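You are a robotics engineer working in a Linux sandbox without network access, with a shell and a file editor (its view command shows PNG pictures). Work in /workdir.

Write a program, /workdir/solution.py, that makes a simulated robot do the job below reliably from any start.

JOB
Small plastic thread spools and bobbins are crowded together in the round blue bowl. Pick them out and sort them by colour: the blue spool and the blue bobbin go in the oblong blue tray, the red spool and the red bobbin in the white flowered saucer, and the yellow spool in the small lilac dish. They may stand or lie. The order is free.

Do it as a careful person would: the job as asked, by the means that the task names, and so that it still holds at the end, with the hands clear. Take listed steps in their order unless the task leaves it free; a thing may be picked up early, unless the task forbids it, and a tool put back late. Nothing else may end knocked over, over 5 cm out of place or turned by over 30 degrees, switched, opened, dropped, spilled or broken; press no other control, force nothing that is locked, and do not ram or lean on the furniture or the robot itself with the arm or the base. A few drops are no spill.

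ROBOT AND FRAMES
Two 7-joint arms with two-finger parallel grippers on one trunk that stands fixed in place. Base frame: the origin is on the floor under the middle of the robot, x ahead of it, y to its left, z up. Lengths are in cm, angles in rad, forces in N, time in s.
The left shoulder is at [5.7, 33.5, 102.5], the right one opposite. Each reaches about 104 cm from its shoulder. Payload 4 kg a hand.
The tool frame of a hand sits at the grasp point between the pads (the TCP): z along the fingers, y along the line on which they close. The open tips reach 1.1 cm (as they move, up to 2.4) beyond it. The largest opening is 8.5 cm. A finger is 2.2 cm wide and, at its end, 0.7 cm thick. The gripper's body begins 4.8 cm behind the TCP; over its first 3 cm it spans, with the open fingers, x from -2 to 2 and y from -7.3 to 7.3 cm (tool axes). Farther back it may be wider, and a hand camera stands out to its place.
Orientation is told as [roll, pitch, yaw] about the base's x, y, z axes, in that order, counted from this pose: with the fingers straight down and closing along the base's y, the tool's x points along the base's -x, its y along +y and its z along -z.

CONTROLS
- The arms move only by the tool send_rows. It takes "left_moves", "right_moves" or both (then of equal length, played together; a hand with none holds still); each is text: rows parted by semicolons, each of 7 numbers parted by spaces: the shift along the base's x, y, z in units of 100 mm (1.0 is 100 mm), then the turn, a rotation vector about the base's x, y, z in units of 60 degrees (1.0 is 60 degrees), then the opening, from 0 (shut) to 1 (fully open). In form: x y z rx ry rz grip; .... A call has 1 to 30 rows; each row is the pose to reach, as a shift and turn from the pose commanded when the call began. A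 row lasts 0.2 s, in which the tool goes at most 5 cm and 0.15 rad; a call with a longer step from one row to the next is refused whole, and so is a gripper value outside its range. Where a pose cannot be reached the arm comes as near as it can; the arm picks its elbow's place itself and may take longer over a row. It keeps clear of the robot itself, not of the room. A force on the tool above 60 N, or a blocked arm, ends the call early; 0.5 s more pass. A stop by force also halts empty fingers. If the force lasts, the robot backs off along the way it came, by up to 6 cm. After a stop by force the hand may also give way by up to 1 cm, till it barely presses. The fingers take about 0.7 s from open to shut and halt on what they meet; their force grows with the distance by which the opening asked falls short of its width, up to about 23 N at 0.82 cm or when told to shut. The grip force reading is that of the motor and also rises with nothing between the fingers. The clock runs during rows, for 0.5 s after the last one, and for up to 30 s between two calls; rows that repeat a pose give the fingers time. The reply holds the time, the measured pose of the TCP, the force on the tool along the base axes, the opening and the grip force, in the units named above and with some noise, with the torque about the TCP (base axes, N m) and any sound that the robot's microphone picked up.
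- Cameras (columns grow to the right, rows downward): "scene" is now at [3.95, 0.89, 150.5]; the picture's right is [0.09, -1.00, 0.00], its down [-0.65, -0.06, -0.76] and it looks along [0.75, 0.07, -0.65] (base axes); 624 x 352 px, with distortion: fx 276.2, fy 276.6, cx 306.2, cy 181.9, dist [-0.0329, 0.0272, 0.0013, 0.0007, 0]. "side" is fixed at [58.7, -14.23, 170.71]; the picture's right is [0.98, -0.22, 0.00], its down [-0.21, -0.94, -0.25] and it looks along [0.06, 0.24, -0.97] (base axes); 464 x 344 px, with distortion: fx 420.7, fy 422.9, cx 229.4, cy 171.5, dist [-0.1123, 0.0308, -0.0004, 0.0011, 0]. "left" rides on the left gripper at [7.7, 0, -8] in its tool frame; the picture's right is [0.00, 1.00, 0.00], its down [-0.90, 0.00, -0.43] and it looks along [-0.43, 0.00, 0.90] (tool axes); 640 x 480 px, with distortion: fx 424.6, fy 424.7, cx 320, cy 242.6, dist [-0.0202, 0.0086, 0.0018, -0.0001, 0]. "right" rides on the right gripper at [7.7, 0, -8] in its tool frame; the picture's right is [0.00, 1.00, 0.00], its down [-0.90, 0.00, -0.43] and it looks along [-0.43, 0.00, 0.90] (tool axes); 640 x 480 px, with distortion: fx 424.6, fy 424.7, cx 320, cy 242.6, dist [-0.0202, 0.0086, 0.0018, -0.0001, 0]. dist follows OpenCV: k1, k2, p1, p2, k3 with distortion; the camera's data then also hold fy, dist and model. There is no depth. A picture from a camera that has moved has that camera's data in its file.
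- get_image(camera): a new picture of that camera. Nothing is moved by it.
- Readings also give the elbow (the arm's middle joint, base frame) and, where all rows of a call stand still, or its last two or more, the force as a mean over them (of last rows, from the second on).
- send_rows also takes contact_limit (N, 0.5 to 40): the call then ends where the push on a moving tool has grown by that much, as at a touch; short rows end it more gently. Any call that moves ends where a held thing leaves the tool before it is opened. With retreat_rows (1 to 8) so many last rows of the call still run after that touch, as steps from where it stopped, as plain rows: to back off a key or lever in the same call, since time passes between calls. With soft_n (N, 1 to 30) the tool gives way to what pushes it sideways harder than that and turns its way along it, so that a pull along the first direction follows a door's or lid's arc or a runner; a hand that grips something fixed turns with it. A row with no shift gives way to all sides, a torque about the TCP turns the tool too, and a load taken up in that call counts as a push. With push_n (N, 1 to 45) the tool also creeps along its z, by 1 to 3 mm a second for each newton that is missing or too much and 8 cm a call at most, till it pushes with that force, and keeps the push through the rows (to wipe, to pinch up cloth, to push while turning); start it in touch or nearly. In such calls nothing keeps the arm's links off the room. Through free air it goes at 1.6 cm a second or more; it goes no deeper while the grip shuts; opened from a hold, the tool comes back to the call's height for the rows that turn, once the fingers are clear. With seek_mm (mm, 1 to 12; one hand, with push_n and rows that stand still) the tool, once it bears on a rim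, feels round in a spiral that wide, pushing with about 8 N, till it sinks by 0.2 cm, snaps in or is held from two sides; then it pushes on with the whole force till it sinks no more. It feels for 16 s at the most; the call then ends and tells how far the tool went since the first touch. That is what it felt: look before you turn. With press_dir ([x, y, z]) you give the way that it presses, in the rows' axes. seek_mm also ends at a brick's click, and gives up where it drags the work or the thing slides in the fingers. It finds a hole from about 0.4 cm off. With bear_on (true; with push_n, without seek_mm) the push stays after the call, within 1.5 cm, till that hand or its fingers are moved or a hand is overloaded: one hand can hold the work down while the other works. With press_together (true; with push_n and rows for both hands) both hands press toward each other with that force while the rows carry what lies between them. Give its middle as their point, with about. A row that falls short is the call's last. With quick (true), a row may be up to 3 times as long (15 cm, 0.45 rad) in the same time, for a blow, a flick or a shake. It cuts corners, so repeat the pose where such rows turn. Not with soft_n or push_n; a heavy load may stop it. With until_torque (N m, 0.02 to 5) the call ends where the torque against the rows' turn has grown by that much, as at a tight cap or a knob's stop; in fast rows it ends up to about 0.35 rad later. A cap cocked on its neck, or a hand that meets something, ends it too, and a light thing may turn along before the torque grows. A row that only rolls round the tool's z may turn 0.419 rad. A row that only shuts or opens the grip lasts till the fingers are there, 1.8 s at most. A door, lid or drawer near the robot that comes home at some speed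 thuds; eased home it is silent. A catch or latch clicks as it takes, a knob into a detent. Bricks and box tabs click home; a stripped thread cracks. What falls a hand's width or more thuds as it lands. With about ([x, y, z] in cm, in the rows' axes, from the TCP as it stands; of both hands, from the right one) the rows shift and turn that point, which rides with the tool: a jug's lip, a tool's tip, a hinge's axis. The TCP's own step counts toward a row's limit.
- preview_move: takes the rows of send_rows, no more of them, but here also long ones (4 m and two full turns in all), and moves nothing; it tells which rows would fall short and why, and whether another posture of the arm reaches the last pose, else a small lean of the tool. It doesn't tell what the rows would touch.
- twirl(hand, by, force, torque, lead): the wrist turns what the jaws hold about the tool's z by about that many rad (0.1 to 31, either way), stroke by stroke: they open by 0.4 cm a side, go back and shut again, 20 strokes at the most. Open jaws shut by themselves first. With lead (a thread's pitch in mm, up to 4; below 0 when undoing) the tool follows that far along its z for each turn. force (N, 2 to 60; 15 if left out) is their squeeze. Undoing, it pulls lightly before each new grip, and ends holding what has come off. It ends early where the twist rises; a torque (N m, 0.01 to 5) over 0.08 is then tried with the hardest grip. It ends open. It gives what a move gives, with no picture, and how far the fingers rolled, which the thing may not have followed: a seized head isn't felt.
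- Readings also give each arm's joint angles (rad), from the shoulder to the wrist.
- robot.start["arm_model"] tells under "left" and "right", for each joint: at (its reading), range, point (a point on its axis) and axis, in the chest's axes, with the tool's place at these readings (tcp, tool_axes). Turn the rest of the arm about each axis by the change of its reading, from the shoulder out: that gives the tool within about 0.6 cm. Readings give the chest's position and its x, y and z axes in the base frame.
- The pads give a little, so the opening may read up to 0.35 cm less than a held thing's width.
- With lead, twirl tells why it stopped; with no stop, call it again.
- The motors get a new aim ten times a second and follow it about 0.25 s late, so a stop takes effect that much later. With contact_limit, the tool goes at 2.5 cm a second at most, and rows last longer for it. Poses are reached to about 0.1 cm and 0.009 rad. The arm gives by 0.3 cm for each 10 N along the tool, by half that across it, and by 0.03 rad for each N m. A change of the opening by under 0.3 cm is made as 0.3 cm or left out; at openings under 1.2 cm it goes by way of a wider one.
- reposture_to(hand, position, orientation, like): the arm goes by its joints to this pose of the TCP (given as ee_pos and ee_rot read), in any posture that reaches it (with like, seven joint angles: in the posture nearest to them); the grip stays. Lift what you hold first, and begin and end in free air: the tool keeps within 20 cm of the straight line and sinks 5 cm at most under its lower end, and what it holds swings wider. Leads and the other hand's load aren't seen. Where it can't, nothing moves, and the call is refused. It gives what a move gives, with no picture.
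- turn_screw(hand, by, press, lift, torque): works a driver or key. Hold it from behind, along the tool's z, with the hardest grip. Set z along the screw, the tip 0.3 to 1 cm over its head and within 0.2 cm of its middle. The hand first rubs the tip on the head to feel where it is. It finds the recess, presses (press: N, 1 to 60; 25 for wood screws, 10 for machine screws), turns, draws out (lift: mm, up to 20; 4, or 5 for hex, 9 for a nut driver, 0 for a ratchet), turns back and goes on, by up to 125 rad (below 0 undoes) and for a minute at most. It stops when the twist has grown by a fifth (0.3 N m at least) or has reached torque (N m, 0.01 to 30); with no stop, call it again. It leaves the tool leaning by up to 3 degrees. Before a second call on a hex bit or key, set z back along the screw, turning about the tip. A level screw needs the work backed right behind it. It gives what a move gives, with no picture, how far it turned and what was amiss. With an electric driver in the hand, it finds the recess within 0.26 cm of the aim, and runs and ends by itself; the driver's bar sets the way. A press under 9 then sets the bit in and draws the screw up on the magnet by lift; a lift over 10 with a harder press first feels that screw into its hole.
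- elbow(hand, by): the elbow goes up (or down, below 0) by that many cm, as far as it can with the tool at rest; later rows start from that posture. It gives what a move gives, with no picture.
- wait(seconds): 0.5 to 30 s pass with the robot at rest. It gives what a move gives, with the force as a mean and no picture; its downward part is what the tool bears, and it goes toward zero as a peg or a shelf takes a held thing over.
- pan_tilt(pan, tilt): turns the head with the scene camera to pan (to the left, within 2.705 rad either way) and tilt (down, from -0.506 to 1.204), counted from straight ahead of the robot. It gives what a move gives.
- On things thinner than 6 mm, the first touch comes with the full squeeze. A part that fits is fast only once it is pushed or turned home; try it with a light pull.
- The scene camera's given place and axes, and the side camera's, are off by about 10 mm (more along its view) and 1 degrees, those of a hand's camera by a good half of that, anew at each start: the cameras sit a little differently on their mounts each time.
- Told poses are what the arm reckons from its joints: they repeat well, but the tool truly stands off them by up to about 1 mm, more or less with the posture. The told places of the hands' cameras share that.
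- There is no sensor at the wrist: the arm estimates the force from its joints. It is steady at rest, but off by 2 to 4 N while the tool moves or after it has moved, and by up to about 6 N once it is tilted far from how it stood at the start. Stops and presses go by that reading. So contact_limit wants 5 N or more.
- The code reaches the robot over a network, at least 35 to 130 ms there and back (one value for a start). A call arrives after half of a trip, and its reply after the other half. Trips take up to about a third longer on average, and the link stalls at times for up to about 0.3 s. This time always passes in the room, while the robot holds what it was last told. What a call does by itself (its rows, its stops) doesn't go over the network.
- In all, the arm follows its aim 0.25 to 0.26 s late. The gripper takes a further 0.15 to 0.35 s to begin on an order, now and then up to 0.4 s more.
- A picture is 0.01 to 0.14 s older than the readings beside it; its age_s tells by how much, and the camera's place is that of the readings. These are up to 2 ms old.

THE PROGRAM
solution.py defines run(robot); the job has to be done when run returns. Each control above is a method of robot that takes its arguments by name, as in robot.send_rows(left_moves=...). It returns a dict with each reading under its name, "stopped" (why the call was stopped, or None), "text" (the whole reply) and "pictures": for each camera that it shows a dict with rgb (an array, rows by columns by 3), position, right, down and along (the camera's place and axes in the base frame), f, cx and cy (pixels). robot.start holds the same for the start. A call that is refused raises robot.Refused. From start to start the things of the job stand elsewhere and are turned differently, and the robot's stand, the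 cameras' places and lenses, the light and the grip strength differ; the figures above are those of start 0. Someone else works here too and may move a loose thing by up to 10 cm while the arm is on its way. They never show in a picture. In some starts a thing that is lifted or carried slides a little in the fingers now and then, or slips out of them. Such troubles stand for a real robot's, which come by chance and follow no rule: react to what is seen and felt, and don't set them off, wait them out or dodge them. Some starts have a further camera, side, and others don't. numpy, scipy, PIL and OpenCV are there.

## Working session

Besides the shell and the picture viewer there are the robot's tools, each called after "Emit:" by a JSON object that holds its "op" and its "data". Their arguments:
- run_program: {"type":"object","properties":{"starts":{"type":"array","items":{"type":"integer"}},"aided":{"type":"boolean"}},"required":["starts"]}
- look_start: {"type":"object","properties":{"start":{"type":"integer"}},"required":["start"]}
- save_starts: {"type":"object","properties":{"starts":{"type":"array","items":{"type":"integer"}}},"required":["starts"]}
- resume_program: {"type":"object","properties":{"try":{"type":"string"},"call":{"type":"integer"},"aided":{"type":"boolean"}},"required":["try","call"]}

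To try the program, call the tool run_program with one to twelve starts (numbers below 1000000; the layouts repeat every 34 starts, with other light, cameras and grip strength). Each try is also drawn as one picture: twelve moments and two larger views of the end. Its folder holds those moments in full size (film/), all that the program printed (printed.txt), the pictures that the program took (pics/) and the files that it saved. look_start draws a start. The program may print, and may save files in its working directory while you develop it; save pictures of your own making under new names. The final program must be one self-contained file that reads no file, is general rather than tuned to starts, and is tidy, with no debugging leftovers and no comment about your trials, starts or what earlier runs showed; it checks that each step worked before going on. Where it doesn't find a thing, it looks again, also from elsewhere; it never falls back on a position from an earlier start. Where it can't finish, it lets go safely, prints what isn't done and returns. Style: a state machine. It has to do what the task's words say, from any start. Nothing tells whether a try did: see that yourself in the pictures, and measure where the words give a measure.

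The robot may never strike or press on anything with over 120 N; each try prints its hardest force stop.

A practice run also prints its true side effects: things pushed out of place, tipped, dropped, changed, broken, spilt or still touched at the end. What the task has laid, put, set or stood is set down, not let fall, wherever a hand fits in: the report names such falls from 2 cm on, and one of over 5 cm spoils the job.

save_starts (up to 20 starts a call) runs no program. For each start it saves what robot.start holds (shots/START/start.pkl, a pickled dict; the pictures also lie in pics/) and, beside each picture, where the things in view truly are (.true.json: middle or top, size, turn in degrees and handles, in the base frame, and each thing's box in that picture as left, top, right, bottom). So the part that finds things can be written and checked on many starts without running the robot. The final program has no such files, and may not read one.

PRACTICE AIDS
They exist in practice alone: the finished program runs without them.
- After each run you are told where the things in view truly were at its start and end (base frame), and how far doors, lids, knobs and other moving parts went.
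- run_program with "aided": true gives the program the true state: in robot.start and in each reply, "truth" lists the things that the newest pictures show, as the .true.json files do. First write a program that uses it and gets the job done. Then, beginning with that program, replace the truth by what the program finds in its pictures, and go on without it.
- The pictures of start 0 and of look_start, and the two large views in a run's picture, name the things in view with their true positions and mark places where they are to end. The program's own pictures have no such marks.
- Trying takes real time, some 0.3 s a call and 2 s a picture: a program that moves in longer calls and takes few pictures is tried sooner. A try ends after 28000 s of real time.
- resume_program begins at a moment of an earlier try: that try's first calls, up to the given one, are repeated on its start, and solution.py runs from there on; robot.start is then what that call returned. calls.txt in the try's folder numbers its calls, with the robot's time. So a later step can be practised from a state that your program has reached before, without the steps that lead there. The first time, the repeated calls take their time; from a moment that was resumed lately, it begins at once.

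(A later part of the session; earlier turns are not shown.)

```bash
cd /workdir; ls; ls dev runs; wc -l dev/*.py; cat dev/job.py
```

```text
dev
pics
runs
shots
solution.py
start0
dev:
aided.py
base.py
build.sh
cal0.py
core.py
core_old.py
data.py
devlog.py
drop.py
e1.py
e2.py
e3.py
job.py
plan.py
see1.py
see1_old.py
see2.py

runs:
003_start0
004_start0
005_start0
006_start1
006_start10
006_start11
006_start12
006_start2
006_start3
006_start4
006_start5
006_start6
006_start7
006_start8
006_start9
007_start7
008_start13
008_start3
009_start10
009_start11
009_start12
009_start14
009_start15
009_start16
009_start17
009_start18
009_start19
009_start20
009_start21
009_start22
010_start23
010_start24
010_start25
010_start26
010_start27
010_start28
010_start29
010_start30
011_start23
011_start24
011_start25
011_start27
011_start28
011_start29
011_start31
011_start32
012_start23
012_start24
012_start25
012_start29
012_start32
012_start33
012_start34
012_start35
    85 dev/aided.py
    29 dev/base.py
    63 dev/cal0.py
   266 dev/core.py
   426 dev/core_old.py
    30 dev/data.py
    48 dev/devlog.py
    20 dev/drop.py
    35 dev/e1.py
    35 dev/e2.py
    24 dev/e3.py
   458 dev/job.py
   187 dev/plan.py
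   194 dev/see1.py
   153 dev/see1_old.py
   293 dev/see2.py
  2346 total


# ------------------------------------------------------------------ motion

class Arm:
    """One arm with its camera: moves it between poses and keeps its commanded pose."""

    def __init__(self, robot, name, world):
        self.robot, self.name, self.world = robot, name, world
        self.reading = robot.start
        model = robot.start["arm_model"][name]
        self.planner = Planner(world, np.add(model["point"][1], robot.start["chest position"]))
        self.lens = Lens()
        self.opening = self.read("opening")
        self.pose = self.measured_pose()
        self.parked = False

    def read(self, what):
        return self.reading[f"{self.name}_{what}"]

    def measured_pose(self):
        axes = Rotation.from_euler("xyz", self.read("ee_rot")).as_matrix() * [-1, 1, -1]
        bearing, roll, pitch = Rotation.from_matrix(axes * [1, -1, -1]).as_euler("ZXY", degrees=True)
        return Pose(np.array(self.read("ee_pos")), bearing, -pitch, roll)

    def view(self):
        picture = self.robot.get_image(camera=self.name)["pictures"][self.name]
        return View(picture, self.lens, self.measured_pose(), self.read("opening"))

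    def rows(self, poses):
        grip = min(1.0, self.opening / FULL_OPENING)
        rows = []
        for pose in poses:
            turn = Rotation.from_matrix(pose.axes @ self.pose.axes.T).as_rotvec(degrees=True)
            rows.append(" ".join(f"{n:.5f}" for n in [*(pose.at - self.pose.at) / 10, *turn / 60, grip]))
        return "; ".join(rows)

    def follow(self, poses, step=3.5, rest=0, **options):
        """Goes through poses in straight lines. Returns why it stopped short, or None."""
        self.parked = False
        path, last = [], self.pose
        for pose in poses:
            turn = math.hypot(pose.bearing - last.bearing, abs(pose.lean - last.lean) + abs(pose.roll - last.roll))
            count = max(1, math.ceil(np.linalg.norm(pose.at - last.at) / step), math.ceil(turn / 7.0))
            path += [last.toward(pose, (i + 1) / count) for i in range(count)]
            last = pose
        path += [last] * rest
        for first in range(0, len(path), 30):
            part = path[first:first + 30]
            self.reading = self.robot.send_rows(**{f"{self.name}_moves": self.rows(part)}, **options)
            self.pose, measured = part[-1], self.measured_pose()
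            turn_missed = Rotation.from_matrix(measured.axes @ self.pose.axes.T).magnitude()
            if self.reading["stopped"] or np.linalg.norm(measured.at - self.pose.at) > 0.6 or turn_missed > 0.08:
                self.pose = measured
                return self.reading["stopped"] or "the arm fell short"
        return None

    def set_opening(self, opening):
        self.opening = opening
        return self.follow([self.pose], rest=2)

    def rise(self):
        """Draws the hand straight up, clear of everything on the table."""
        if self.world.table is not None and self.pose.at[2] < self.world.table + SAFE_HEIGHT - 0.1:
            self.follow([self.pose.at_height(self.world.table + SAFE_HEIGHT)], step=1.5)

    def travel(self, pose, opening=FULL_OPENING):
        """Takes the empty hand to a pose at a safe height. Returns whether it got there."""
        for _ in range(2):
            self.rise()
            self.opening = opening
            if not self.follow(self.planner.route(self.pose, pose), rest=2):
                return True
            self.park()
        return False

    def park(self):
        """Takes the hand aside and puts the arm into its plain, elbow-up posture."""
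        if self.parked:
            return
        home = Pose(np.array([48.0, 42.0 * HANDS[self.name], 103.0]), 0.0, 10.0)
        self.rise()
        if self.pose.at[2] < home.at[2] - 5:
            self.follow(self.planner.route(self.pose, home))
        posture = np.array([-math.radians(self.planner.outward(home.at)), 0.25, 0, 1.6, 0, 1.1, 0])
        if np.abs(self.read("joint angles") - posture).max() > 0.6 or np.linalg.norm(self.pose.at - home.at) > 2:
            orientation = Rotation.from_matrix(home.axes * [-1, 1, -1]).as_euler("xyz")
            self.reading = self.robot.reposture_to(hand=self.name, position=home.at.tolist(),
                                                   orientation=orientation.tolist(), like=posture.tolist())
            self.pose = self.measured_pose()
        self.parked = True


# ------------------------------------------------------------------ the job

class Sorter:
    """The state machine. Each state is a method that returns the next state, or None at the end."""

    def __init__(self, robot):
        self.robot = robot
        self.world = World()
        self.arms = {name: Arm(robot, name, self.world) for name in HANDS}
        self.arm = None  # the one that is at work
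        self.job = None
        self.reel = None  # the reel in question, while it is on the table
        self.held = None  # the same in the tool's frame, while it is in the hand
        self.grip = None
        self.release = None
        self.repeats = 0  # of the present step, after something has changed
        self.picks = Counter()
        self.surveys = 0
        self.missing = set()  # the jobs whose reel or vessel is not known
        self.unsearched = []
        self.checked = False

    def run(self):
        state = self.survey
        try:
            for _ in range(MOST_STATES):
                state = state()
                if state is None:
                    break
        except self.robot.Refused as refusal:
            print("The robot refused a call:", refusal)
        self.finish()

    # ---- knowledge

    def reel_for(self, job):
        kind, colour, _ = job
        matches = [reel for reel in self.world.reels if (reel.kind, reel.colour) == (kind, colour)]
        return max(matches, key=lambda reel: reel.votes[colour], default=None)

    def is_done(self, job):
        reel, vessel = self.reel_for(job), self.world.vessels.get(job[2])
        return bool(reel and vessel and vessel.holds(reel.centre))

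    def needs_moving(self, job):
        """Whether a reel is not in its vessel, or juts out over the rim of one in which it could lie flat."""
        if not self.is_done(job):
            return True
        juts_out = self.world.vessels[job[2]].room_round(self.reel_for(job).points()) < -0.6
        return juts_out and job[2] != "dish" and self.picks[job] < 4

    def infer_last_colour(self, kind):
        """If all reels of a kind but one are known by colour, and one colour is missing, it is that one's."""
        missing = [job[1] for job in JOBS if job[0] == kind and not self.reel_for(job)]
        unknown = [reel for reel in self.world.reels if reel.kind == kind and not reel.colour]
        if len(missing) == len(unknown) == 1 and unknown[0].inspections and not unknown[0].votes["green"]:
            unknown[0].votes[missing[0]] += 41

    def plan_search(self):
        """Lists the points to look at: under the hand first, then the bowl and the table round it."""
        here = np.r_[self.arm.pose.at[:2], self.world.table]
        bowl = self.world.vessels.get("bowl")
        middle = bowl.foot if bowl else np.array([68.0, 0.0, self.world.table])
        grid = [middle + (x, y, 0.0) for x in (0.0, 12.0) for y in (-32.0, -16.0, 0.0, 16.0, 32.0)]
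        self.unsearched = [here] + sorted(grid, key=lambda point: np.linalg.norm(point - here))

    # ---- shared actions

    def use(self, arm):
        for other in self.arms.values():
            if other is not arm:
                other.park()
        self.arm = arm

    def nearer_arm(self, point):
        return min(self.arms.values(), key=lambda arm: np.linalg.norm(arm.planner.shoulder - point)
                   - 4.0 * (arm is self.arm))

    def look(self):
        """Takes a picture and learns from it. Returns the reels that it shows on the table."""
        view = self.arm.view()
        if self.held:
            carried = self.held.out_of_hand(view.tool)
            self.held.votes.update(thread_votes(view, carried, self.world))
            view.paint(view.free, carried.points(), 14)
        return absorb(self.world, view)

    def look_down_at(self, point, height=23.0):
        pose = self.arm.planner.overhead(point, height)
        return self.look() if pose and self.arm.travel(pose) else []

    def still_holds(self):
        return self.arm.read("opening") > self.held.width - 0.5 and "left the tool" not in str(self.arm.reading["stopped"])

    def carry_to(self, pose):
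        """Takes the held reel over a pose, no higher than it must. Returns why it stopped short, or None."""
        arm = self.arm
        height = arm.planner.carry_height(arm.pose, pose, self.held)
        start = arm.pose.at_height(height)
        return arm.follow([start] + arm.planner.route(start, pose.at_height(height)), step=2.0, rest=2)

    def lower_to_touch(self, pose):
        """Lowers the held reel until it bears. Returns how far above the pose that was."""
        arm = self.arm
        if not arm.follow([pose.shifted(1.0 * UP)], step=0.5, contact_limit=6):
            arm.follow([pose.shifted(-1.4 * UP)], step=0.2, contact_limit=5)
        return np.linalg.norm((arm.pose.at - pose.at)[:2]) + arm.pose.at[2] - pose.at[2]

    def let_go(self, opening):
        self.reel = self.held.out_of_hand(self.arm.pose)
        self.held = None
        self.world.reels.append(self.reel)
        self.arm.set_opening(opening)
        self.arm.rise()

    # ---- states

    def survey(self):
        """Looks over the table with both hands, and finds its height and the cameras' true mounts."""
        self.surveys += 1
        if self.surveys > 3:
            return None
        ahead = (62.0, 66.0, 57.0)[self.surveys - 1]
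        views, middle = [], None
        for arm in self.arms.values():
            arm.park()
        for name, side in HANDS.items():
            self.use(self.arms[name])
            arm = self.arm
            arm.lens = Lens()
            for aside in (24.0, 6.0):
                if not arm.travel(Pose(np.array([ahead, side * aside, 104.0]), -15.0 * side, 32.0)):
                    return self.survey
                views.append(arm.view())
            self.world.table = table_height(*views) if middle is None else middle[2]
            if self.world.table is None:
                return self.survey
            middle = np.array([ahead + 5.0, 0.0, self.world.table])
            for swing, lean in ((-70.0 * side, 42.0), (0.0, 10.0), (70.0 * side, 42.0)):
                pose = arm.planner.aimed(middle, 28.0, swing, lean)
                if arm.planner.reaches(pose) and arm.travel(pose):
                    views.append(arm.view())
        table = calibrate(views, middle)
        if table is None:
            return self.survey
        self.world.table = table
        for view in sorted(views, key=lambda view: -view.at[2]):
            absorb(self.world, view)
        return self.choose

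    def choose(self):
        """Picks the next reel and the hand for it, or decides what has to be looked at first."""
        for kind in REEL_SIZE:
            self.infer_last_colour(kind)
        waiting = [job for job in JOBS if self.needs_moving(job) and self.picks[job] < MOST_PICKS]
        missing = {job for job in waiting if not (self.reel_for(job) and job[2] in self.world.vessels)}
        if missing - self.missing:
            self.plan_search()
        self.missing = missing
        options = []
        for job in waiting:
            reel, vessel = self.reel_for(job), self.world.vessels.get(job[2])
            if reel and vessel:
                grips = [(arm.planner.grasp(reel, vessel), arm) for arm in self.arms.values()]
                options += [(grip.cost + 0.1 * np.linalg.norm(vessel.foot - arm.planner.shoulder), grip, arm, job)
                            for grip, arm in grips if grip]
                if any(grip and grip.clearance > 0.1 for grip, _ in grips):
                    break
                continue
            unknown = [r for r in self.world.reels if r.kind == job[0] and not r.colour and r.inspections < 3]
            if unknown and not reel:
                self.reel = min(unknown, key=lambda r: r.inspections)
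                return self.inspect
            if self.unsearched:
                return self.search
        if not options:
            return None if self.checked else self.check
        _, _, arm, self.job = min(options, key=lambda option: (option[1].clearance <= 0.1, option[0]))
        self.reel = self.reel_for(self.job)
        self.picks[self.job] += 1
        self.checked = False
        self.use(arm)
        return self.approach

    def inspect(self):
        """Looks at a reel from the side to see the colour of its thread."""
        self.use(self.nearer_arm(self.reel.centre))
        poses = self.arm.planner.side_views(self.reel)
        if poses and self.arm.travel(poses[2 * self.reel.inspections % len(poses)]):
            self.look()
        self.reel.inspections += 1
        return self.choose

    def search(self):
        """Looks at the next part of the table for what is missing."""
        point = self.unsearched.pop(0)
        self.use(self.nearer_arm(point))
        self.look_down_at(point, 30.0)
        return self.choose

    def approach(self):
        """Takes a close look at the reel and its neighbours from above."""
        self.repeats = 0
        shown = self.look_down_at(self.reel.centre, 23.0 + 2.5 * ((self.picks[self.job] - 1) % 3))
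        return self.hover if self.reel in shown else self.choose

    def hover(self):
        """Brings the open fingers over the reel, and makes sure that nothing has been moved meanwhile."""
        arm, reel = self.arm, self.reel
        vessel = self.world.vessels.get(self.job[2])
        grip = arm.planner.grasp(reel, vessel) if vessel else None
        self.repeats += 1
        if grip is None or self.repeats > 3:
            return self.choose
        fingers = gripper_points(grip.opening)
        aimed_at = reel.centre
        if not arm.travel(grip.pose.at_height(self.world.table + SAFE_HEIGHT), grip.opening):
            return self.choose
        self.look()
        if reel is not self.reel_for(self.job) or self.job[2] not in self.world.vessels:
            return self.choose
        shift = (reel.centre - aimed_at) * (1, 1, 0)
        self.grip = replace(grip, pose=grip.pose.shifted(shift))
        room = arm.planner.swept_clearance(self.grip.pose.place(fingers), reel)
        return self.hover if np.linalg.norm(shift) > 0.6 or room < min(grip.clearance, 0.4) - 0.25 else self.descend

    def descend(self):
        """Lowers the fingers round the reel, feeling for anything in their way."""
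        arm, pose = self.arm, self.grip.pose
        clear = arm.planner.passing_height(pose, pose, gripper_points(self.grip.opening))
        if arm.follow([pose.at_height(min(clear, arm.pose.at[2])), pose], step=0.6, contact_limit=6):
            if np.linalg.norm(arm.pose.at - pose.at) > (1.0 if self.reel.kind == "spool" else 0.45):
                arm.rise()
                return self.choose
            arm.follow([arm.pose.shifted(0.2 * UP)])
        return self.grasp

    def grasp(self):
        """Shuts the fingers and checks by their opening that they have the reel."""
        arm = self.arm
        arm.set_opening(0.0)
        if not -0.45 < arm.read("opening") - self.reel.width < 0.3:
            arm.set_opening(self.grip.opening)
            arm.rise()
            return self.choose
        held = self.reel.in_hand(arm.pose)
        self.held = replace(held, centre=held.centre * (1, 0, 1), axis=unit(held.axis * (1, 0, 1)))
        self.grip = replace(self.grip, pose=arm.pose)
        self.world.reels.remove(self.reel)
        return self.lift

    def lift(self):
        """Lifts the reel just clear of the rim, and looks at how it sits and at its colour."""
        arm = self.arm
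        self.repeats = 0
        height = self.world.table + 4.5 - arm.pose.at_height(0).place(self.held.points())[:, 2].min()
        stopped = arm.follow([arm.pose.at_height(height)], step=1.2, rest=1)
        if not self.still_holds():
            return self.recover
        if stopped:
            return self.put_back
        self.look()
        return self.carry if self.held.colour == self.job[1] else self.put_back

    def carry(self):
        """Carries the reel over its place, and makes sure that the vessel is still where it was."""
        arm, name = self.arm, self.job[2]
        self.repeats += 1
        if self.repeats > 5:
            return self.put_back
        vessel = self.world.vessels.get(name)
        if vessel is None:
            return self.step_back
        more_to_come = any(job[2] == name and job != self.job and not self.is_done(job) for job in JOBS)
        self.release = arm.planner.release(self.held, vessel, arm.pose, self.grip.pose.at, more_to_come)
        if self.release is None:
            return self.put_back
        stopped = self.carry_to(self.release.pose)
        if not self.still_holds():
            return self.recover
        if stopped:
            return self.put_back
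        self.look()
        now = self.world.vessels.get(name)
        if now is None or np.linalg.norm(now.foot - vessel.foot) > 0.5 or abs(wrap(2 * (now.yaw - vessel.yaw))) > 16:
            return self.carry
        pose = self.release.pose
        room = arm.planner.swept_clearance(pose.place(np.vstack([gripper_points(self.release.opening), self.held.points()])),
                                           wall_grace=1.0)
        return self.carry if room < min(self.release.clearance, 0.4) - 0.25 else self.set_down

    def step_back(self):
        """Draws back with the reel in the hand, so that the camera sees more of where the vessel was."""
        arm = self.arm
        self.carry_to(arm.pose.shifted(-6.0 * heading(arm.pose.bearing)))
        if not self.still_holds():
            return self.recover
        self.look()
        return self.carry if self.job[2] in self.world.vessels else self.put_back

    def set_down(self):
        """Lowers the reel until the vessel bears it, and lets go."""
        too_high = self.lower_to_touch(self.release.pose) > 1.4
        if not self.still_holds():
            return self.recover
        if too_high:  # something is in the way, or the reel has slid down in the fingers
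            self.held = replace(self.held, centre=self.held.centre - 1.1 * UP @ self.arm.pose.axes)
            self.carry_to(self.arm.pose)
            self.look()
            return self.carry
        self.let_go(self.release.opening)
        return self.verify

    def put_back(self):
        """Sets the reel down where it was taken from."""
        self.carry_to(self.grip.pose)
        if self.still_holds():
            self.lower_to_touch(self.grip.pose)
        if not self.still_holds():
            return self.recover
        self.let_go(self.grip.opening)
        return self.verify

    def recover(self):
        """The reel has left the fingers: draws the hand clear and looks at what lies below."""
        self.held = None
        self.arm.rise()
        self.look_down_at(self.arm.pose.at, 27.0)
        return self.choose

    def verify(self):
        """Looks at the reel that was just set down."""
        self.look_down_at(self.reel.centre)
        return self.choose

    def check(self):
        """Looks once more at every reel that counts as sorted; one that is not seen there no longer does."""
        shown = []
        for job in sorted(JOBS, key=lambda job: job[2] == "saucer"):
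            reel = self.reel_for(job)
            if self.is_done(job) and reel not in shown:
                self.use(self.nearer_arm(reel.centre))
                shown += self.look_down_at(reel.centre)
                if reel not in shown and reel in self.world.reels:
                    self.world.reels.remove(reel)
        self.checked = True
        self.missing.clear()
        return self.choose

    def finish(self):
        """Leaves the hands empty and clear, and reports."""
        try:
            if self.held:
                self.put_back()
            for arm in self.arms.values():
                arm.park()
        except self.robot.Refused as refusal:
            print("The robot refused a call:", refusal)
        undone = [f"the {colour} {kind} is not in the {vessel}" for kind, colour, vessel in JOBS
                  if not self.is_done((kind, colour, vessel))]
        print("Not done: " + "; ".join(undone) + "." if undone else "All five are sorted.")


def run(robot):
    Sorter(robot).run()
```

```bash
cd /workdir; cat dev/core.py dev/plan.py
```

```text
import itertools
import math
from collections import Counter, namedtuple
from dataclasses import dataclass, field, replace
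from functools import cached_property, lru_cache

import cv2
import numpy as np
from scipy.ndimage import distance_transform_edt
from scipy.optimize import least_squares
from scipy.spatial.transform import Rotation

# Lengths are in cm, angles in degrees, places in the base frame.
UP = np.array([0.0, 0.0, 1.0])
HANDS = {"left": 1, "right": -1}
JOBS = [("spool", "blue", "tray"), ("spool", "red", "saucer"), ("spool", "yellow", "dish"),
        ("bobbin", "red", "saucer"), ("bobbin", "blue", "tray")]

MOST_PICKS = 7  # for each reel
MOST_STATES = 500

FULL_OPENING = 8.5
UPPER_ARM, FOREARM, WRIST_TO_TCP = 42.1, 31.4, 31.0
WRIST_REACH = 71.8
SAFE_HEIGHT = 9.5  # of the TCP over the table, clear of standing spools
CAMERA_AT = np.array([7.7, 0.0, -8.0])
CAMERA_PITCH = 25.5

WOOD_COLOUR = np.array([124.0, 86.0, 50.0])
Size = namedtuple("Size", "radius length bore thread_radius thread_length")
REEL_SIZE = {"spool": Size(1.35, 5.5, 0.31, 1.25, 4.5), "bobbin": Size(1.0, 1.2, 0.26, 0.93, 0.9)}
# A vessel is a wall swept round a core: a point for the round ones, a rectangle for the tray.
# The wall is given as (distance from the core, height over the table), from the floor outward.
VESSEL_CORE = {"bowl": (0, 0), "saucer": (0, 0), "dish": (0, 0), "tray": (4.5, 2.5)}
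VESSEL_WALL = {
    "bowl": [(4.9, 0.4), (5.1, 0.6), (5.45, 1.6), (5.65, 2.4), (6.0, 3.3), (6.4, 3.3)],
    "saucer": [(4.0, 0.6), (5.5, 1.3), (7.2, 2.8), (7.5, 2.8)],
    "dish": [(2.4, 0.4), (2.7, 0.6), (3.0, 2.1), (3.5, 2.1)],
    "tray": [(0.5, 0.2), (0.7, 1.6), (1.0, 1.6)],
}
VESSEL_FOOT = {"bowl": 4.6, "saucer": 4.2, "dish": 2.5, "tray": 0.85}
# log(red/green), its leeway, log(blue/green), darkest and brightest green
VESSEL_TINT = {"bowl": (-0.28, 0.22, 0.08, 15, 140), "saucer": (0.0, 0.08, -0.03, 110, 400),
               "dish": (0.13, 0.09, 0.08, 45, 240), "tray": (-0.18, 0.12, 0.04, 90, 400)}
# hue, its leeway, least saturation
THREAD_HUES = {"red": (355, 18, 0.33), "yellow": (48, 11, 0.45), "green": (125, 27, 0.2),
               "blue": (235, 24, 0.18)}


# ------------------------------------------------------------------ geometry

def unit(v):
    return v / np.linalg.norm(v)


def heading(degrees):
    return np.array([math.cos(math.radians(degrees)), math.sin(math.radians(degrees)), 0.0])


def bearing_of(v):
    return math.degrees(math.atan2(v[1], v[0]))


def wrap(degrees):
    return (degrees + 180.0) % 360.0 - 180.0


def across(axis):
    """Two unit vectors square to an axis and to each other; the first one is level."""
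    u = unit(np.cross(UP, axis)) if abs(axis[2]) < 0.9999 else np.array([1.0, 0.0, 0.0])
    return u, np.cross(axis, u)


@dataclass(frozen=True, eq=False)
class Pose:
    """A tool pose. The camera's side faces `bearing`, and the fingers lean that way by `lean`."""
    at: np.ndarray
    bearing: float
    lean: float
    roll: float = 0.0

    @cached_property
    def axes(self):
        turn = Rotation.from_euler("ZXY", [self.bearing, self.roll, -self.lean], degrees=True)
        return turn.as_matrix() * [1, -1, -1]

    def shifted(self, by):
        return Pose(self.at + by, self.bearing, self.lean, self.roll)

    def at_height(self, z):
        return self.shifted((z - self.at[2]) * UP)

    def toward(self, other, t):
        return Pose(self.at + t * (other.at - self.at),
                    self.bearing + t * (other.bearing - self.bearing),
                    self.lean + t * (other.lean - self.lean),
                    self.roll + t * (other.roll - self.roll))

    def place(self, points):
        return self.at + points @ self.axes.T


def tip_reach(opening):
    """How far the fingertips stand beyond the TCP; they swing on a 5.75 cm link."""
    return math.sqrt(5.75 ** 2 - (opening / 2 - 0.55) ** 2) - 3.3


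@lru_cache(maxsize=64)
def gripper_points(opening):
    """Points on the outline of both fingers and of the camera, in the tool frame."""
    sections = [(0, 0.7, 1.1), (0.5, 0.7, 1.1), (1.0, 1.25, 1.1), (1.7, 1.4, 1.1), (2.4, 1.6, 1.1),
                (3.1, 1.9, 1.2), (3.8, 2.3, 1.4), (4.6, 3.2, 1.8), (5.4, 4.2, 2.0), (6.5, 4.6, 2.0)]
    points = [(x * wide, side * (opening / 2 + y * thick), tip_reach(opening) - back)
              for back, thick, wide in sections for side in (-1, 1)
              for x in (-1, 0, 1) for y in (0, 0.5, 1)]
    points += [CAMERA_AT + (x, y, 1.5) for x in (-2.5, 2.5) for y in (-2.5, 2.5)]
    return np.array(points)


@dataclass(eq=False)
class Reel:
    """A spool or a bobbin."""
    kind: str
    centre: np.ndarray
    axis: np.ndarray
    votes: Counter = field(default_factory=Counter)
    inspections: int = 0

    @property
    def colour(self):
        """The colour of the thread, if enough of it has been seen."""
        (colour, most), (_, second) = (self.votes.most_common() + [(None, 0)] * 2)[:2]
        return colour if most > 40 and most > 3 * second else None

    @property
    def size(self):
        return REEL_SIZE[self.kind]

    @property
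    def width(self):
        return 2 * self.size.radius

    @property
    def upright(self):
        return abs(self.axis[2]) > 0.8

    @property
    def half_height(self):
        rise = min(1.0, abs(self.axis[2]))
        return self.size.length / 2 * rise + self.size.thread_radius * math.sqrt(1 - rise ** 2)

    def in_hand(self, pose):
        """The reel in the frame of a tool at this pose, its axis pointing along the fingers."""
        axis = self.axis @ pose.axes
        return replace(self, centre=(self.centre - pose.at) @ pose.axes, axis=axis if axis[2] > 0 else -axis)

    def out_of_hand(self, pose):
        return replace(self, centre=pose.place(self.centre), axis=pose.axes @ self.axis)

    def ring(self, along, radius, count=24):
        u, v = across(self.axis)
        angles = np.linspace(0, 2 * np.pi, count, endpoint=False)[:, None]
        return self.centre + along * self.axis + radius * (np.cos(angles) * u + np.sin(angles) * v)

    def spine(self):
        """Points on the axis, well inside the ends."""
        return self.centre + np.outer((-1, 0, 1), (self.size.length / 2 - 0.6) * self.axis)

    def points(self):
        levels = np.linspace(-0.5, 0.5, 5 if self.kind == "spool" else 2) * self.size.length
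        return np.vstack([self.ring(level, self.size.radius, 12) for level in levels])

    def distance(self, points):
        offset = points - self.centre
        along = offset @ self.axis
        out = np.sqrt(np.maximum((offset ** 2).sum(-1) - along ** 2, 0)) - self.size.radius
        past = np.abs(along) - self.size.length / 2
        return np.hypot(np.maximum(out, 0), np.maximum(past, 0)) + np.minimum(np.maximum(out, past), 0)


def wall_field(wall, cell=0.05, size=260):
    """Signed distance to a wall's cross-section, by distance from the core and by height."""
    out, height = np.mgrid[:size, :size] * cell
    radii, heights = zip(*wall)
    solid = (out >= radii[0]) & (out <= radii[-1]) & (height <= np.interp(out, radii, heights))
    return (distance_transform_edt(~solid) - distance_transform_edt(solid)) * cell, cell


WALL_FIELD = {name: wall_field(wall) for name, wall in VESSEL_WALL.items()}


@dataclass(eq=False)
class Vessel:
    """The bowl, the saucer, the dish or the tray; `foot` is its middle on the table."""
    name: str
    foot: np.ndarray
    yaw: float = 0.0

    @property
    def wall(self):
        return VESSEL_WALL[self.name]

    @property
    def floor(self):
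        return self.foot[2] + self.wall[0][1]

    def from_core(self, points):
        offset = points - self.foot
        length, width = VESSEL_CORE[self.name]
        return np.hypot(np.maximum(np.abs(offset @ heading(self.yaw)) - length, 0),
                        np.maximum(np.abs(offset @ heading(self.yaw + 90)) - width, 0))

    def holds(self, point):
        return self.from_core(point) < self.wall[-2][0]

    def room_round(self, points):
        """How far the outermost of some points stays inside the foot of the wall."""
        return self.wall[1][0] - self.from_core(points).max()

    def distance(self, points):
        table, cell = WALL_FIELD[self.name]
        index = np.stack([self.from_core(points), points[..., 2] - self.foot[2]]) / cell
        return table[tuple(np.clip(np.rint(index).astype(int), 0, len(table) - 1))]

    def spots(self):
        """Places on the flat floor where a reel may be put."""
        if self.name == "dish":
            local = [(0.0, 0.0)]
        elif self.name == "tray":
            local = [(a, b) for a in (-3.2, -2.4, -1.2, 0, 1.2, 2.4, 3.2) for b in (-1.2, 0, 1.2)]
        else:
            local = [(0.0, 0.0)] + [r * heading(a)[:2] for r in (1.0, 1.9) for a in range(0, 360, 45)]
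        return [np.r_[(self.foot + a * heading(self.yaw) + b * heading(self.yaw + 90))[:2], self.floor]
                for a, b in local]


@dataclass
class World:
    """What the robot believes to be on the table."""
    table: float = None
    vessels: dict = field(default_factory=dict)
    reels: list = field(default_factory=list)

    def vessel_under(self, point):
        return next((v for v in self.vessels.values() if v.holds(point)), None)

    def ground(self, point):
        vessel = self.vessel_under(point)
        return vessel.floor if vessel else self.table

    def clearance(self, points, skip=None, wall_grace=0.0):
        """The least distance from points (the last but one axis) to any reel or, with some grace, any wall."""
        low, high = (bound(points.reshape(-1, 3), axis=0) for bound in (np.min, np.max))
        gap = np.full(points.shape[:-2], 2.0)
        for vessel in self.vessels.values():
            if np.linalg.norm((np.clip(vessel.foot, low, high) - vessel.foot)[:2]) < 9.5:
                gap = np.minimum(gap, vessel.distance(points).min(-1) + wall_grace)
        for reel in self.reels:
            if reel is not skip and np.linalg.norm(np.clip(reel.centre, low, high) - reel.centre) < 5.0:
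                gap = np.minimum(gap, reel.distance(points).min(-1))
        return gap

    def in_sight(self, points, eye, skip=None):
        """Which points are hidden from the eye by no wall and no reel."""
        rays = points[:, None] + np.arange(0.3, 9, 0.3)[:, None] * unit(eye - points.mean(0))
        return self.clearance(rays, skip) > 0.05


# ------------------------------------------------------------------ planning

@dataclass
class Grip:
    """A way to take or leave a reel: the tool's pose and the opening with which it comes or goes."""
    pose: Pose
    opening: float
    clearance: float
    cost: float


class Planner:
    """Chooses one hand's poses for looking, picking, carrying and setting down."""

    def __init__(self, world, shoulder):
        self.world = world
        self.shoulder = shoulder

    def outward(self, point):
        return bearing_of(point - self.shoulder)

    def reaches(self, pose, lift=0.0):
        """Whether the arm gets there, and that much higher, with its elbow up and its wrist bent down."""
        fingers = pose.axes[:, 2]
        for rise in {0.0, lift}:
            arm = pose.at + rise * UP - WRIST_TO_TCP * fingers - self.shoulder
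            span = np.linalg.norm(arm)
            if not 35.0 < span < WRIST_REACH:
                return False
            droop = (math.acos((FOREARM ** 2 + span ** 2 - UPPER_ARM ** 2) / (2 * FOREARM * span))
                     - math.asin(arm[2] / span))
            if fingers @ (heading(bearing_of(arm)) * math.sin(droop) + UP * math.cos(droop)) > -0.27:
                return False
        return True

    def route(self, start, end):
        """Poses along a straight line, leaning more or less on the way where the arm needs it."""
        poses = []
        for t in np.linspace(0, 1, 7)[1:-1]:
            pose = start.toward(end, t)
            options = (replace(pose, lean=pose.lean + more) for more in sorted(range(-24, 25, 3), key=abs))
            poses.append(next(filter(self.reaches, options), pose))
        return poses + [end] if any(p.lean != start.toward(end, t).lean
                                    for p, t in zip(poses, np.linspace(0, 1, 7)[1:])) else [end]

    def aimed(self, target, distance, swing, lean):
        """The pose of a given attitude whose camera has a target in the middle of its picture."""
        pose = Pose(np.zeros(3), self.outward(target) + swing, lean)
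        along = replace(pose, lean=lean - CAMERA_PITCH).axes[:, 2]
        return pose.shifted(target - distance * along - pose.place(CAMERA_AT))

    def viewpoint(self, target, eye):
        """A pose with the camera at `eye` and the target well within its picture, or None."""
        best, found = math.inf, None
        for swing, lean in itertools.product(range(-90, 91, 15), range(-5, 50, 5)):
            pose = Pose(np.zeros(3), self.outward(target) + swing, lean)
            sight = unit(target - eye) @ pose.axes
            above = math.degrees(math.atan2(sight[0], sight[2])) + CAMERA_PITCH
            aside = math.degrees(math.asin(sight[1]))
            cost = math.hypot(above, aside) + 0.1 * abs(swing)
            if -12 < above < 20 and abs(aside) < 27 and cost < best:
                pose = pose.shifted(eye - pose.place(CAMERA_AT))
                if pose.at[2] > self.world.table + SAFE_HEIGHT and self.reaches(pose):
                    best, found = cost, pose
        return found

    def overhead(self, target, height):
        """A pose that looks down on a target from as nearly straight above as the arm can, or None."""
        eyes = (np.r_[(target - back * heading(self.outward(target)))[:2], self.world.table + height]
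                for back in range(0, 26, 2))
        return next(filter(None, (self.viewpoint(target, eye) for eye in eyes)), None)

    def side_views(self, reel):
        """Poses that look at a reel's thread from the side, those that see most of it first."""
        options = []
        for azimuth in range(0, 360, 30):
            eye = np.r_[(reel.centre + 16.0 * heading(azimuth))[:2], self.world.table + 21.0]
            pose = self.viewpoint(reel.centre, eye)
            if pose:
                shown = thread_patch(reel, eye, self.world)[1].sum()
                options.append((0.001 * abs(pose.bearing - self.outward(pose.at)) - shown, pose))
        return [pose for _, pose in sorted(options, key=lambda option: option[0])]

    def swept_clearance(self, points, skip=None, wall_grace=0.15):
        """Clearance of points that come straight down to where they are."""
        swept = np.concatenate([points + rise * UP for rise in (0.0, 0.8, 1.8)], axis=-2)
        return self.world.clearance(swept, skip, wall_grace)

    def grasp_poses(self, reel):
        """Poses that have a reel squarely between the fingers, clear of the ground, each with a cost."""
        u, v = across(reel.axis)
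        width = reel.width
        tall = reel.kind == "spool" and reel.upright
        ground = self.world.ground(reel.centre)
        for angle in np.radians(np.arange(0, 360, 10)):
            closing = math.cos(angle) * u + math.sin(angle) * v
            swing = wrap(bearing_of(closing) + 90 - self.outward(reel.centre))
            if abs(closing[2]) > 0.4 or abs(swing) > 100:
                continue
            for lean, along in itertools.product(range(-5, 45, 5), (1.1, 1.7) if tall else (0.0,)):
                pose = Pose(reel.centre + along * np.sign(reel.axis[2]) * reel.axis,
                            self.outward(reel.centre) + swing, lean, -math.degrees(math.asin(closing[2])))
                fingers = pose.axes[:, 2]
                pose = pose.shifted(fingers * ((1.6 if tall else 1.1) - tip_reach(width)))
                sunk = ground + 0.2 - pose.place(gripper_points(width))[:, 2].min()
                pose = pose.shifted(max(sunk, 0) * UP)
                bite = (pose.at - reel.centre) @ fingers + tip_reach(width)
                if (tall or bite > (-0.2 if reel.upright else 0.3)) and self.reaches(pose, 8.0):
                    yield pose, along + 0.05 * abs(lean) + 0.06 * abs(pose.roll) + 0.006 * abs(swing)

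    def grasp(self, reel, vessel):
        """The best grip on a reel from which this hand can also set it down in a vessel, or None."""
        width = reel.width
        margins = (1.5, 0.9) if reel.kind == "spool" else (0.9, 0.6)
        shifts = np.array(list(itertools.product((0, -0.35, 0.35, -0.7, 0.7), (0, -0.4, 0.4))))
        best, deliverable = None, {}
        for pose, base_cost in sorted(self.grasp_poses(reel), key=lambda option: option[1]):
            if best and base_cost - 10 * (margins[0] / 2 + 0.1) - 1.0 > best.cost:
                break
            held = reel.in_hand(pose)
            attitude = tuple(np.round(held.axis, 2))
            if attitude not in deliverable:
                deliverable[attitude] = any(self.release_poses(held, vessel.spots()[:1], (0, -45, 45)))
            if not deliverable[attitude]:
                continue
            for margin in margins:
                aside = shifts[:, 1] * margin / 2
                offsets = shifts[:, :1] * heading(pose.bearing) + aside[:, None] * pose.axes[:, 1]
                gaps = self.swept_clearance(pose.place(gripper_points(width + margin)) + offsets[:, None], reel)
                costs = (base_cost - 10 * np.minimum(gaps, margin / 2 + 0.1 - np.abs(aside))
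                         - np.minimum(gaps, 1.0) + 4 * shifts[:, 0] ** 2)
                i = costs.argmin()
                if best is None or costs[i] < best.cost:
                    best = Grip(pose.shifted(offsets[i]), width + margin, gaps[i], costs[i])
        return best

    def release_poses(self, held, spots, swings):
        """Poses within reach in which the held reel stands on a spot or, failing that, lies on it."""
        slope = -math.degrees(math.atan2(held.axis[0], held.axis[2]))
        if -15 <= slope <= 50:
            attitudes = [(slope + tilt, 0, abs(tilt)) for tilt in ((0,) if held.kind == "spool" else (0, 8, -8))]
        else:
            level = (slope + 130) % 180 - 40
            attitudes = [(lean, roll, abs(lean - level) + abs(roll))
                         for lean in np.clip(level + np.array([0, 12, -12]), -15, 50) for roll in (0, -12, 12)]
        for spot, swing, (lean, roll, tilt) in itertools.product(spots, swings, attitudes):
            pose = Pose(np.zeros(3), self.outward(spot) + swing, lean, roll)
            placed = held.out_of_hand(pose)
            pose = pose.shifted(spot + placed.half_height * UP - placed.centre)
            if self.reaches(pose, 8.0):
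                yield pose, 0.15 * tilt + 0.006 * abs(swing)

    def release(self, held, vessel, start, source, leave_room):
        """The best way from `start` to set the held reel down in a vessel, or None.

        To leave room for another reel, it is put on the side away from the `source` of both.
        """
        width = held.width
        body = held.points()
        aim = vessel.foot + 2.4 * leave_room * heading(bearing_of(vessel.foot - source))
        options = []
        for pose, cost in self.release_poses(held, vessel.spots(), range(-90, 91, 15)):
            cost += 0.004 * abs(pose.bearing - start.bearing)
            cost += np.linalg.norm((pose.place(held.centre) - aim)[:2]) * (0.7 if leave_room else 0.2)
            body_gap = min(self.swept_clearance(pose.place(body), wall_grace=1.0),
                           vessel.room_round(pose.place(body)) + 0.1)
            for margin in (1.2, 0.7):
                gap = min(body_gap, self.swept_clearance(pose.place(gripper_points(width + margin))))
                options.append(Grip(pose, width + margin, gap, cost - 10 * min(gap, 0.8) - min(gap, 1.4) - margin))
        options = sorted(options, key=lambda option: option.cost)[:24]
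        for option in options:
            option.cost += max(0.0, self.carry_height(start, option.pose, held) - option.pose.at[2] - 4.5)
        return min(options, key=lambda option: option.cost, default=None)

    def passing_height(self, start, end, points):
        """The lowest TCP height at which tool points pass over everything between two poses."""
        count = 2 + int(np.linalg.norm(end.at - start.at) + abs(end.bearing - start.bearing) / 10)
        path = np.vstack([start.toward(end, t).at_height(0).place(points) for t in np.linspace(0, 1, count)])
        height = self.world.table + 4.5 - path[:, 2].min()
        while self.world.clearance(path + height * UP) < 0.7:
            height += 0.4
        return height

    def carry_height(self, start, end, held):
        return self.passing_height(start, end, np.vstack([held.points(), gripper_points(held.width)]))
```

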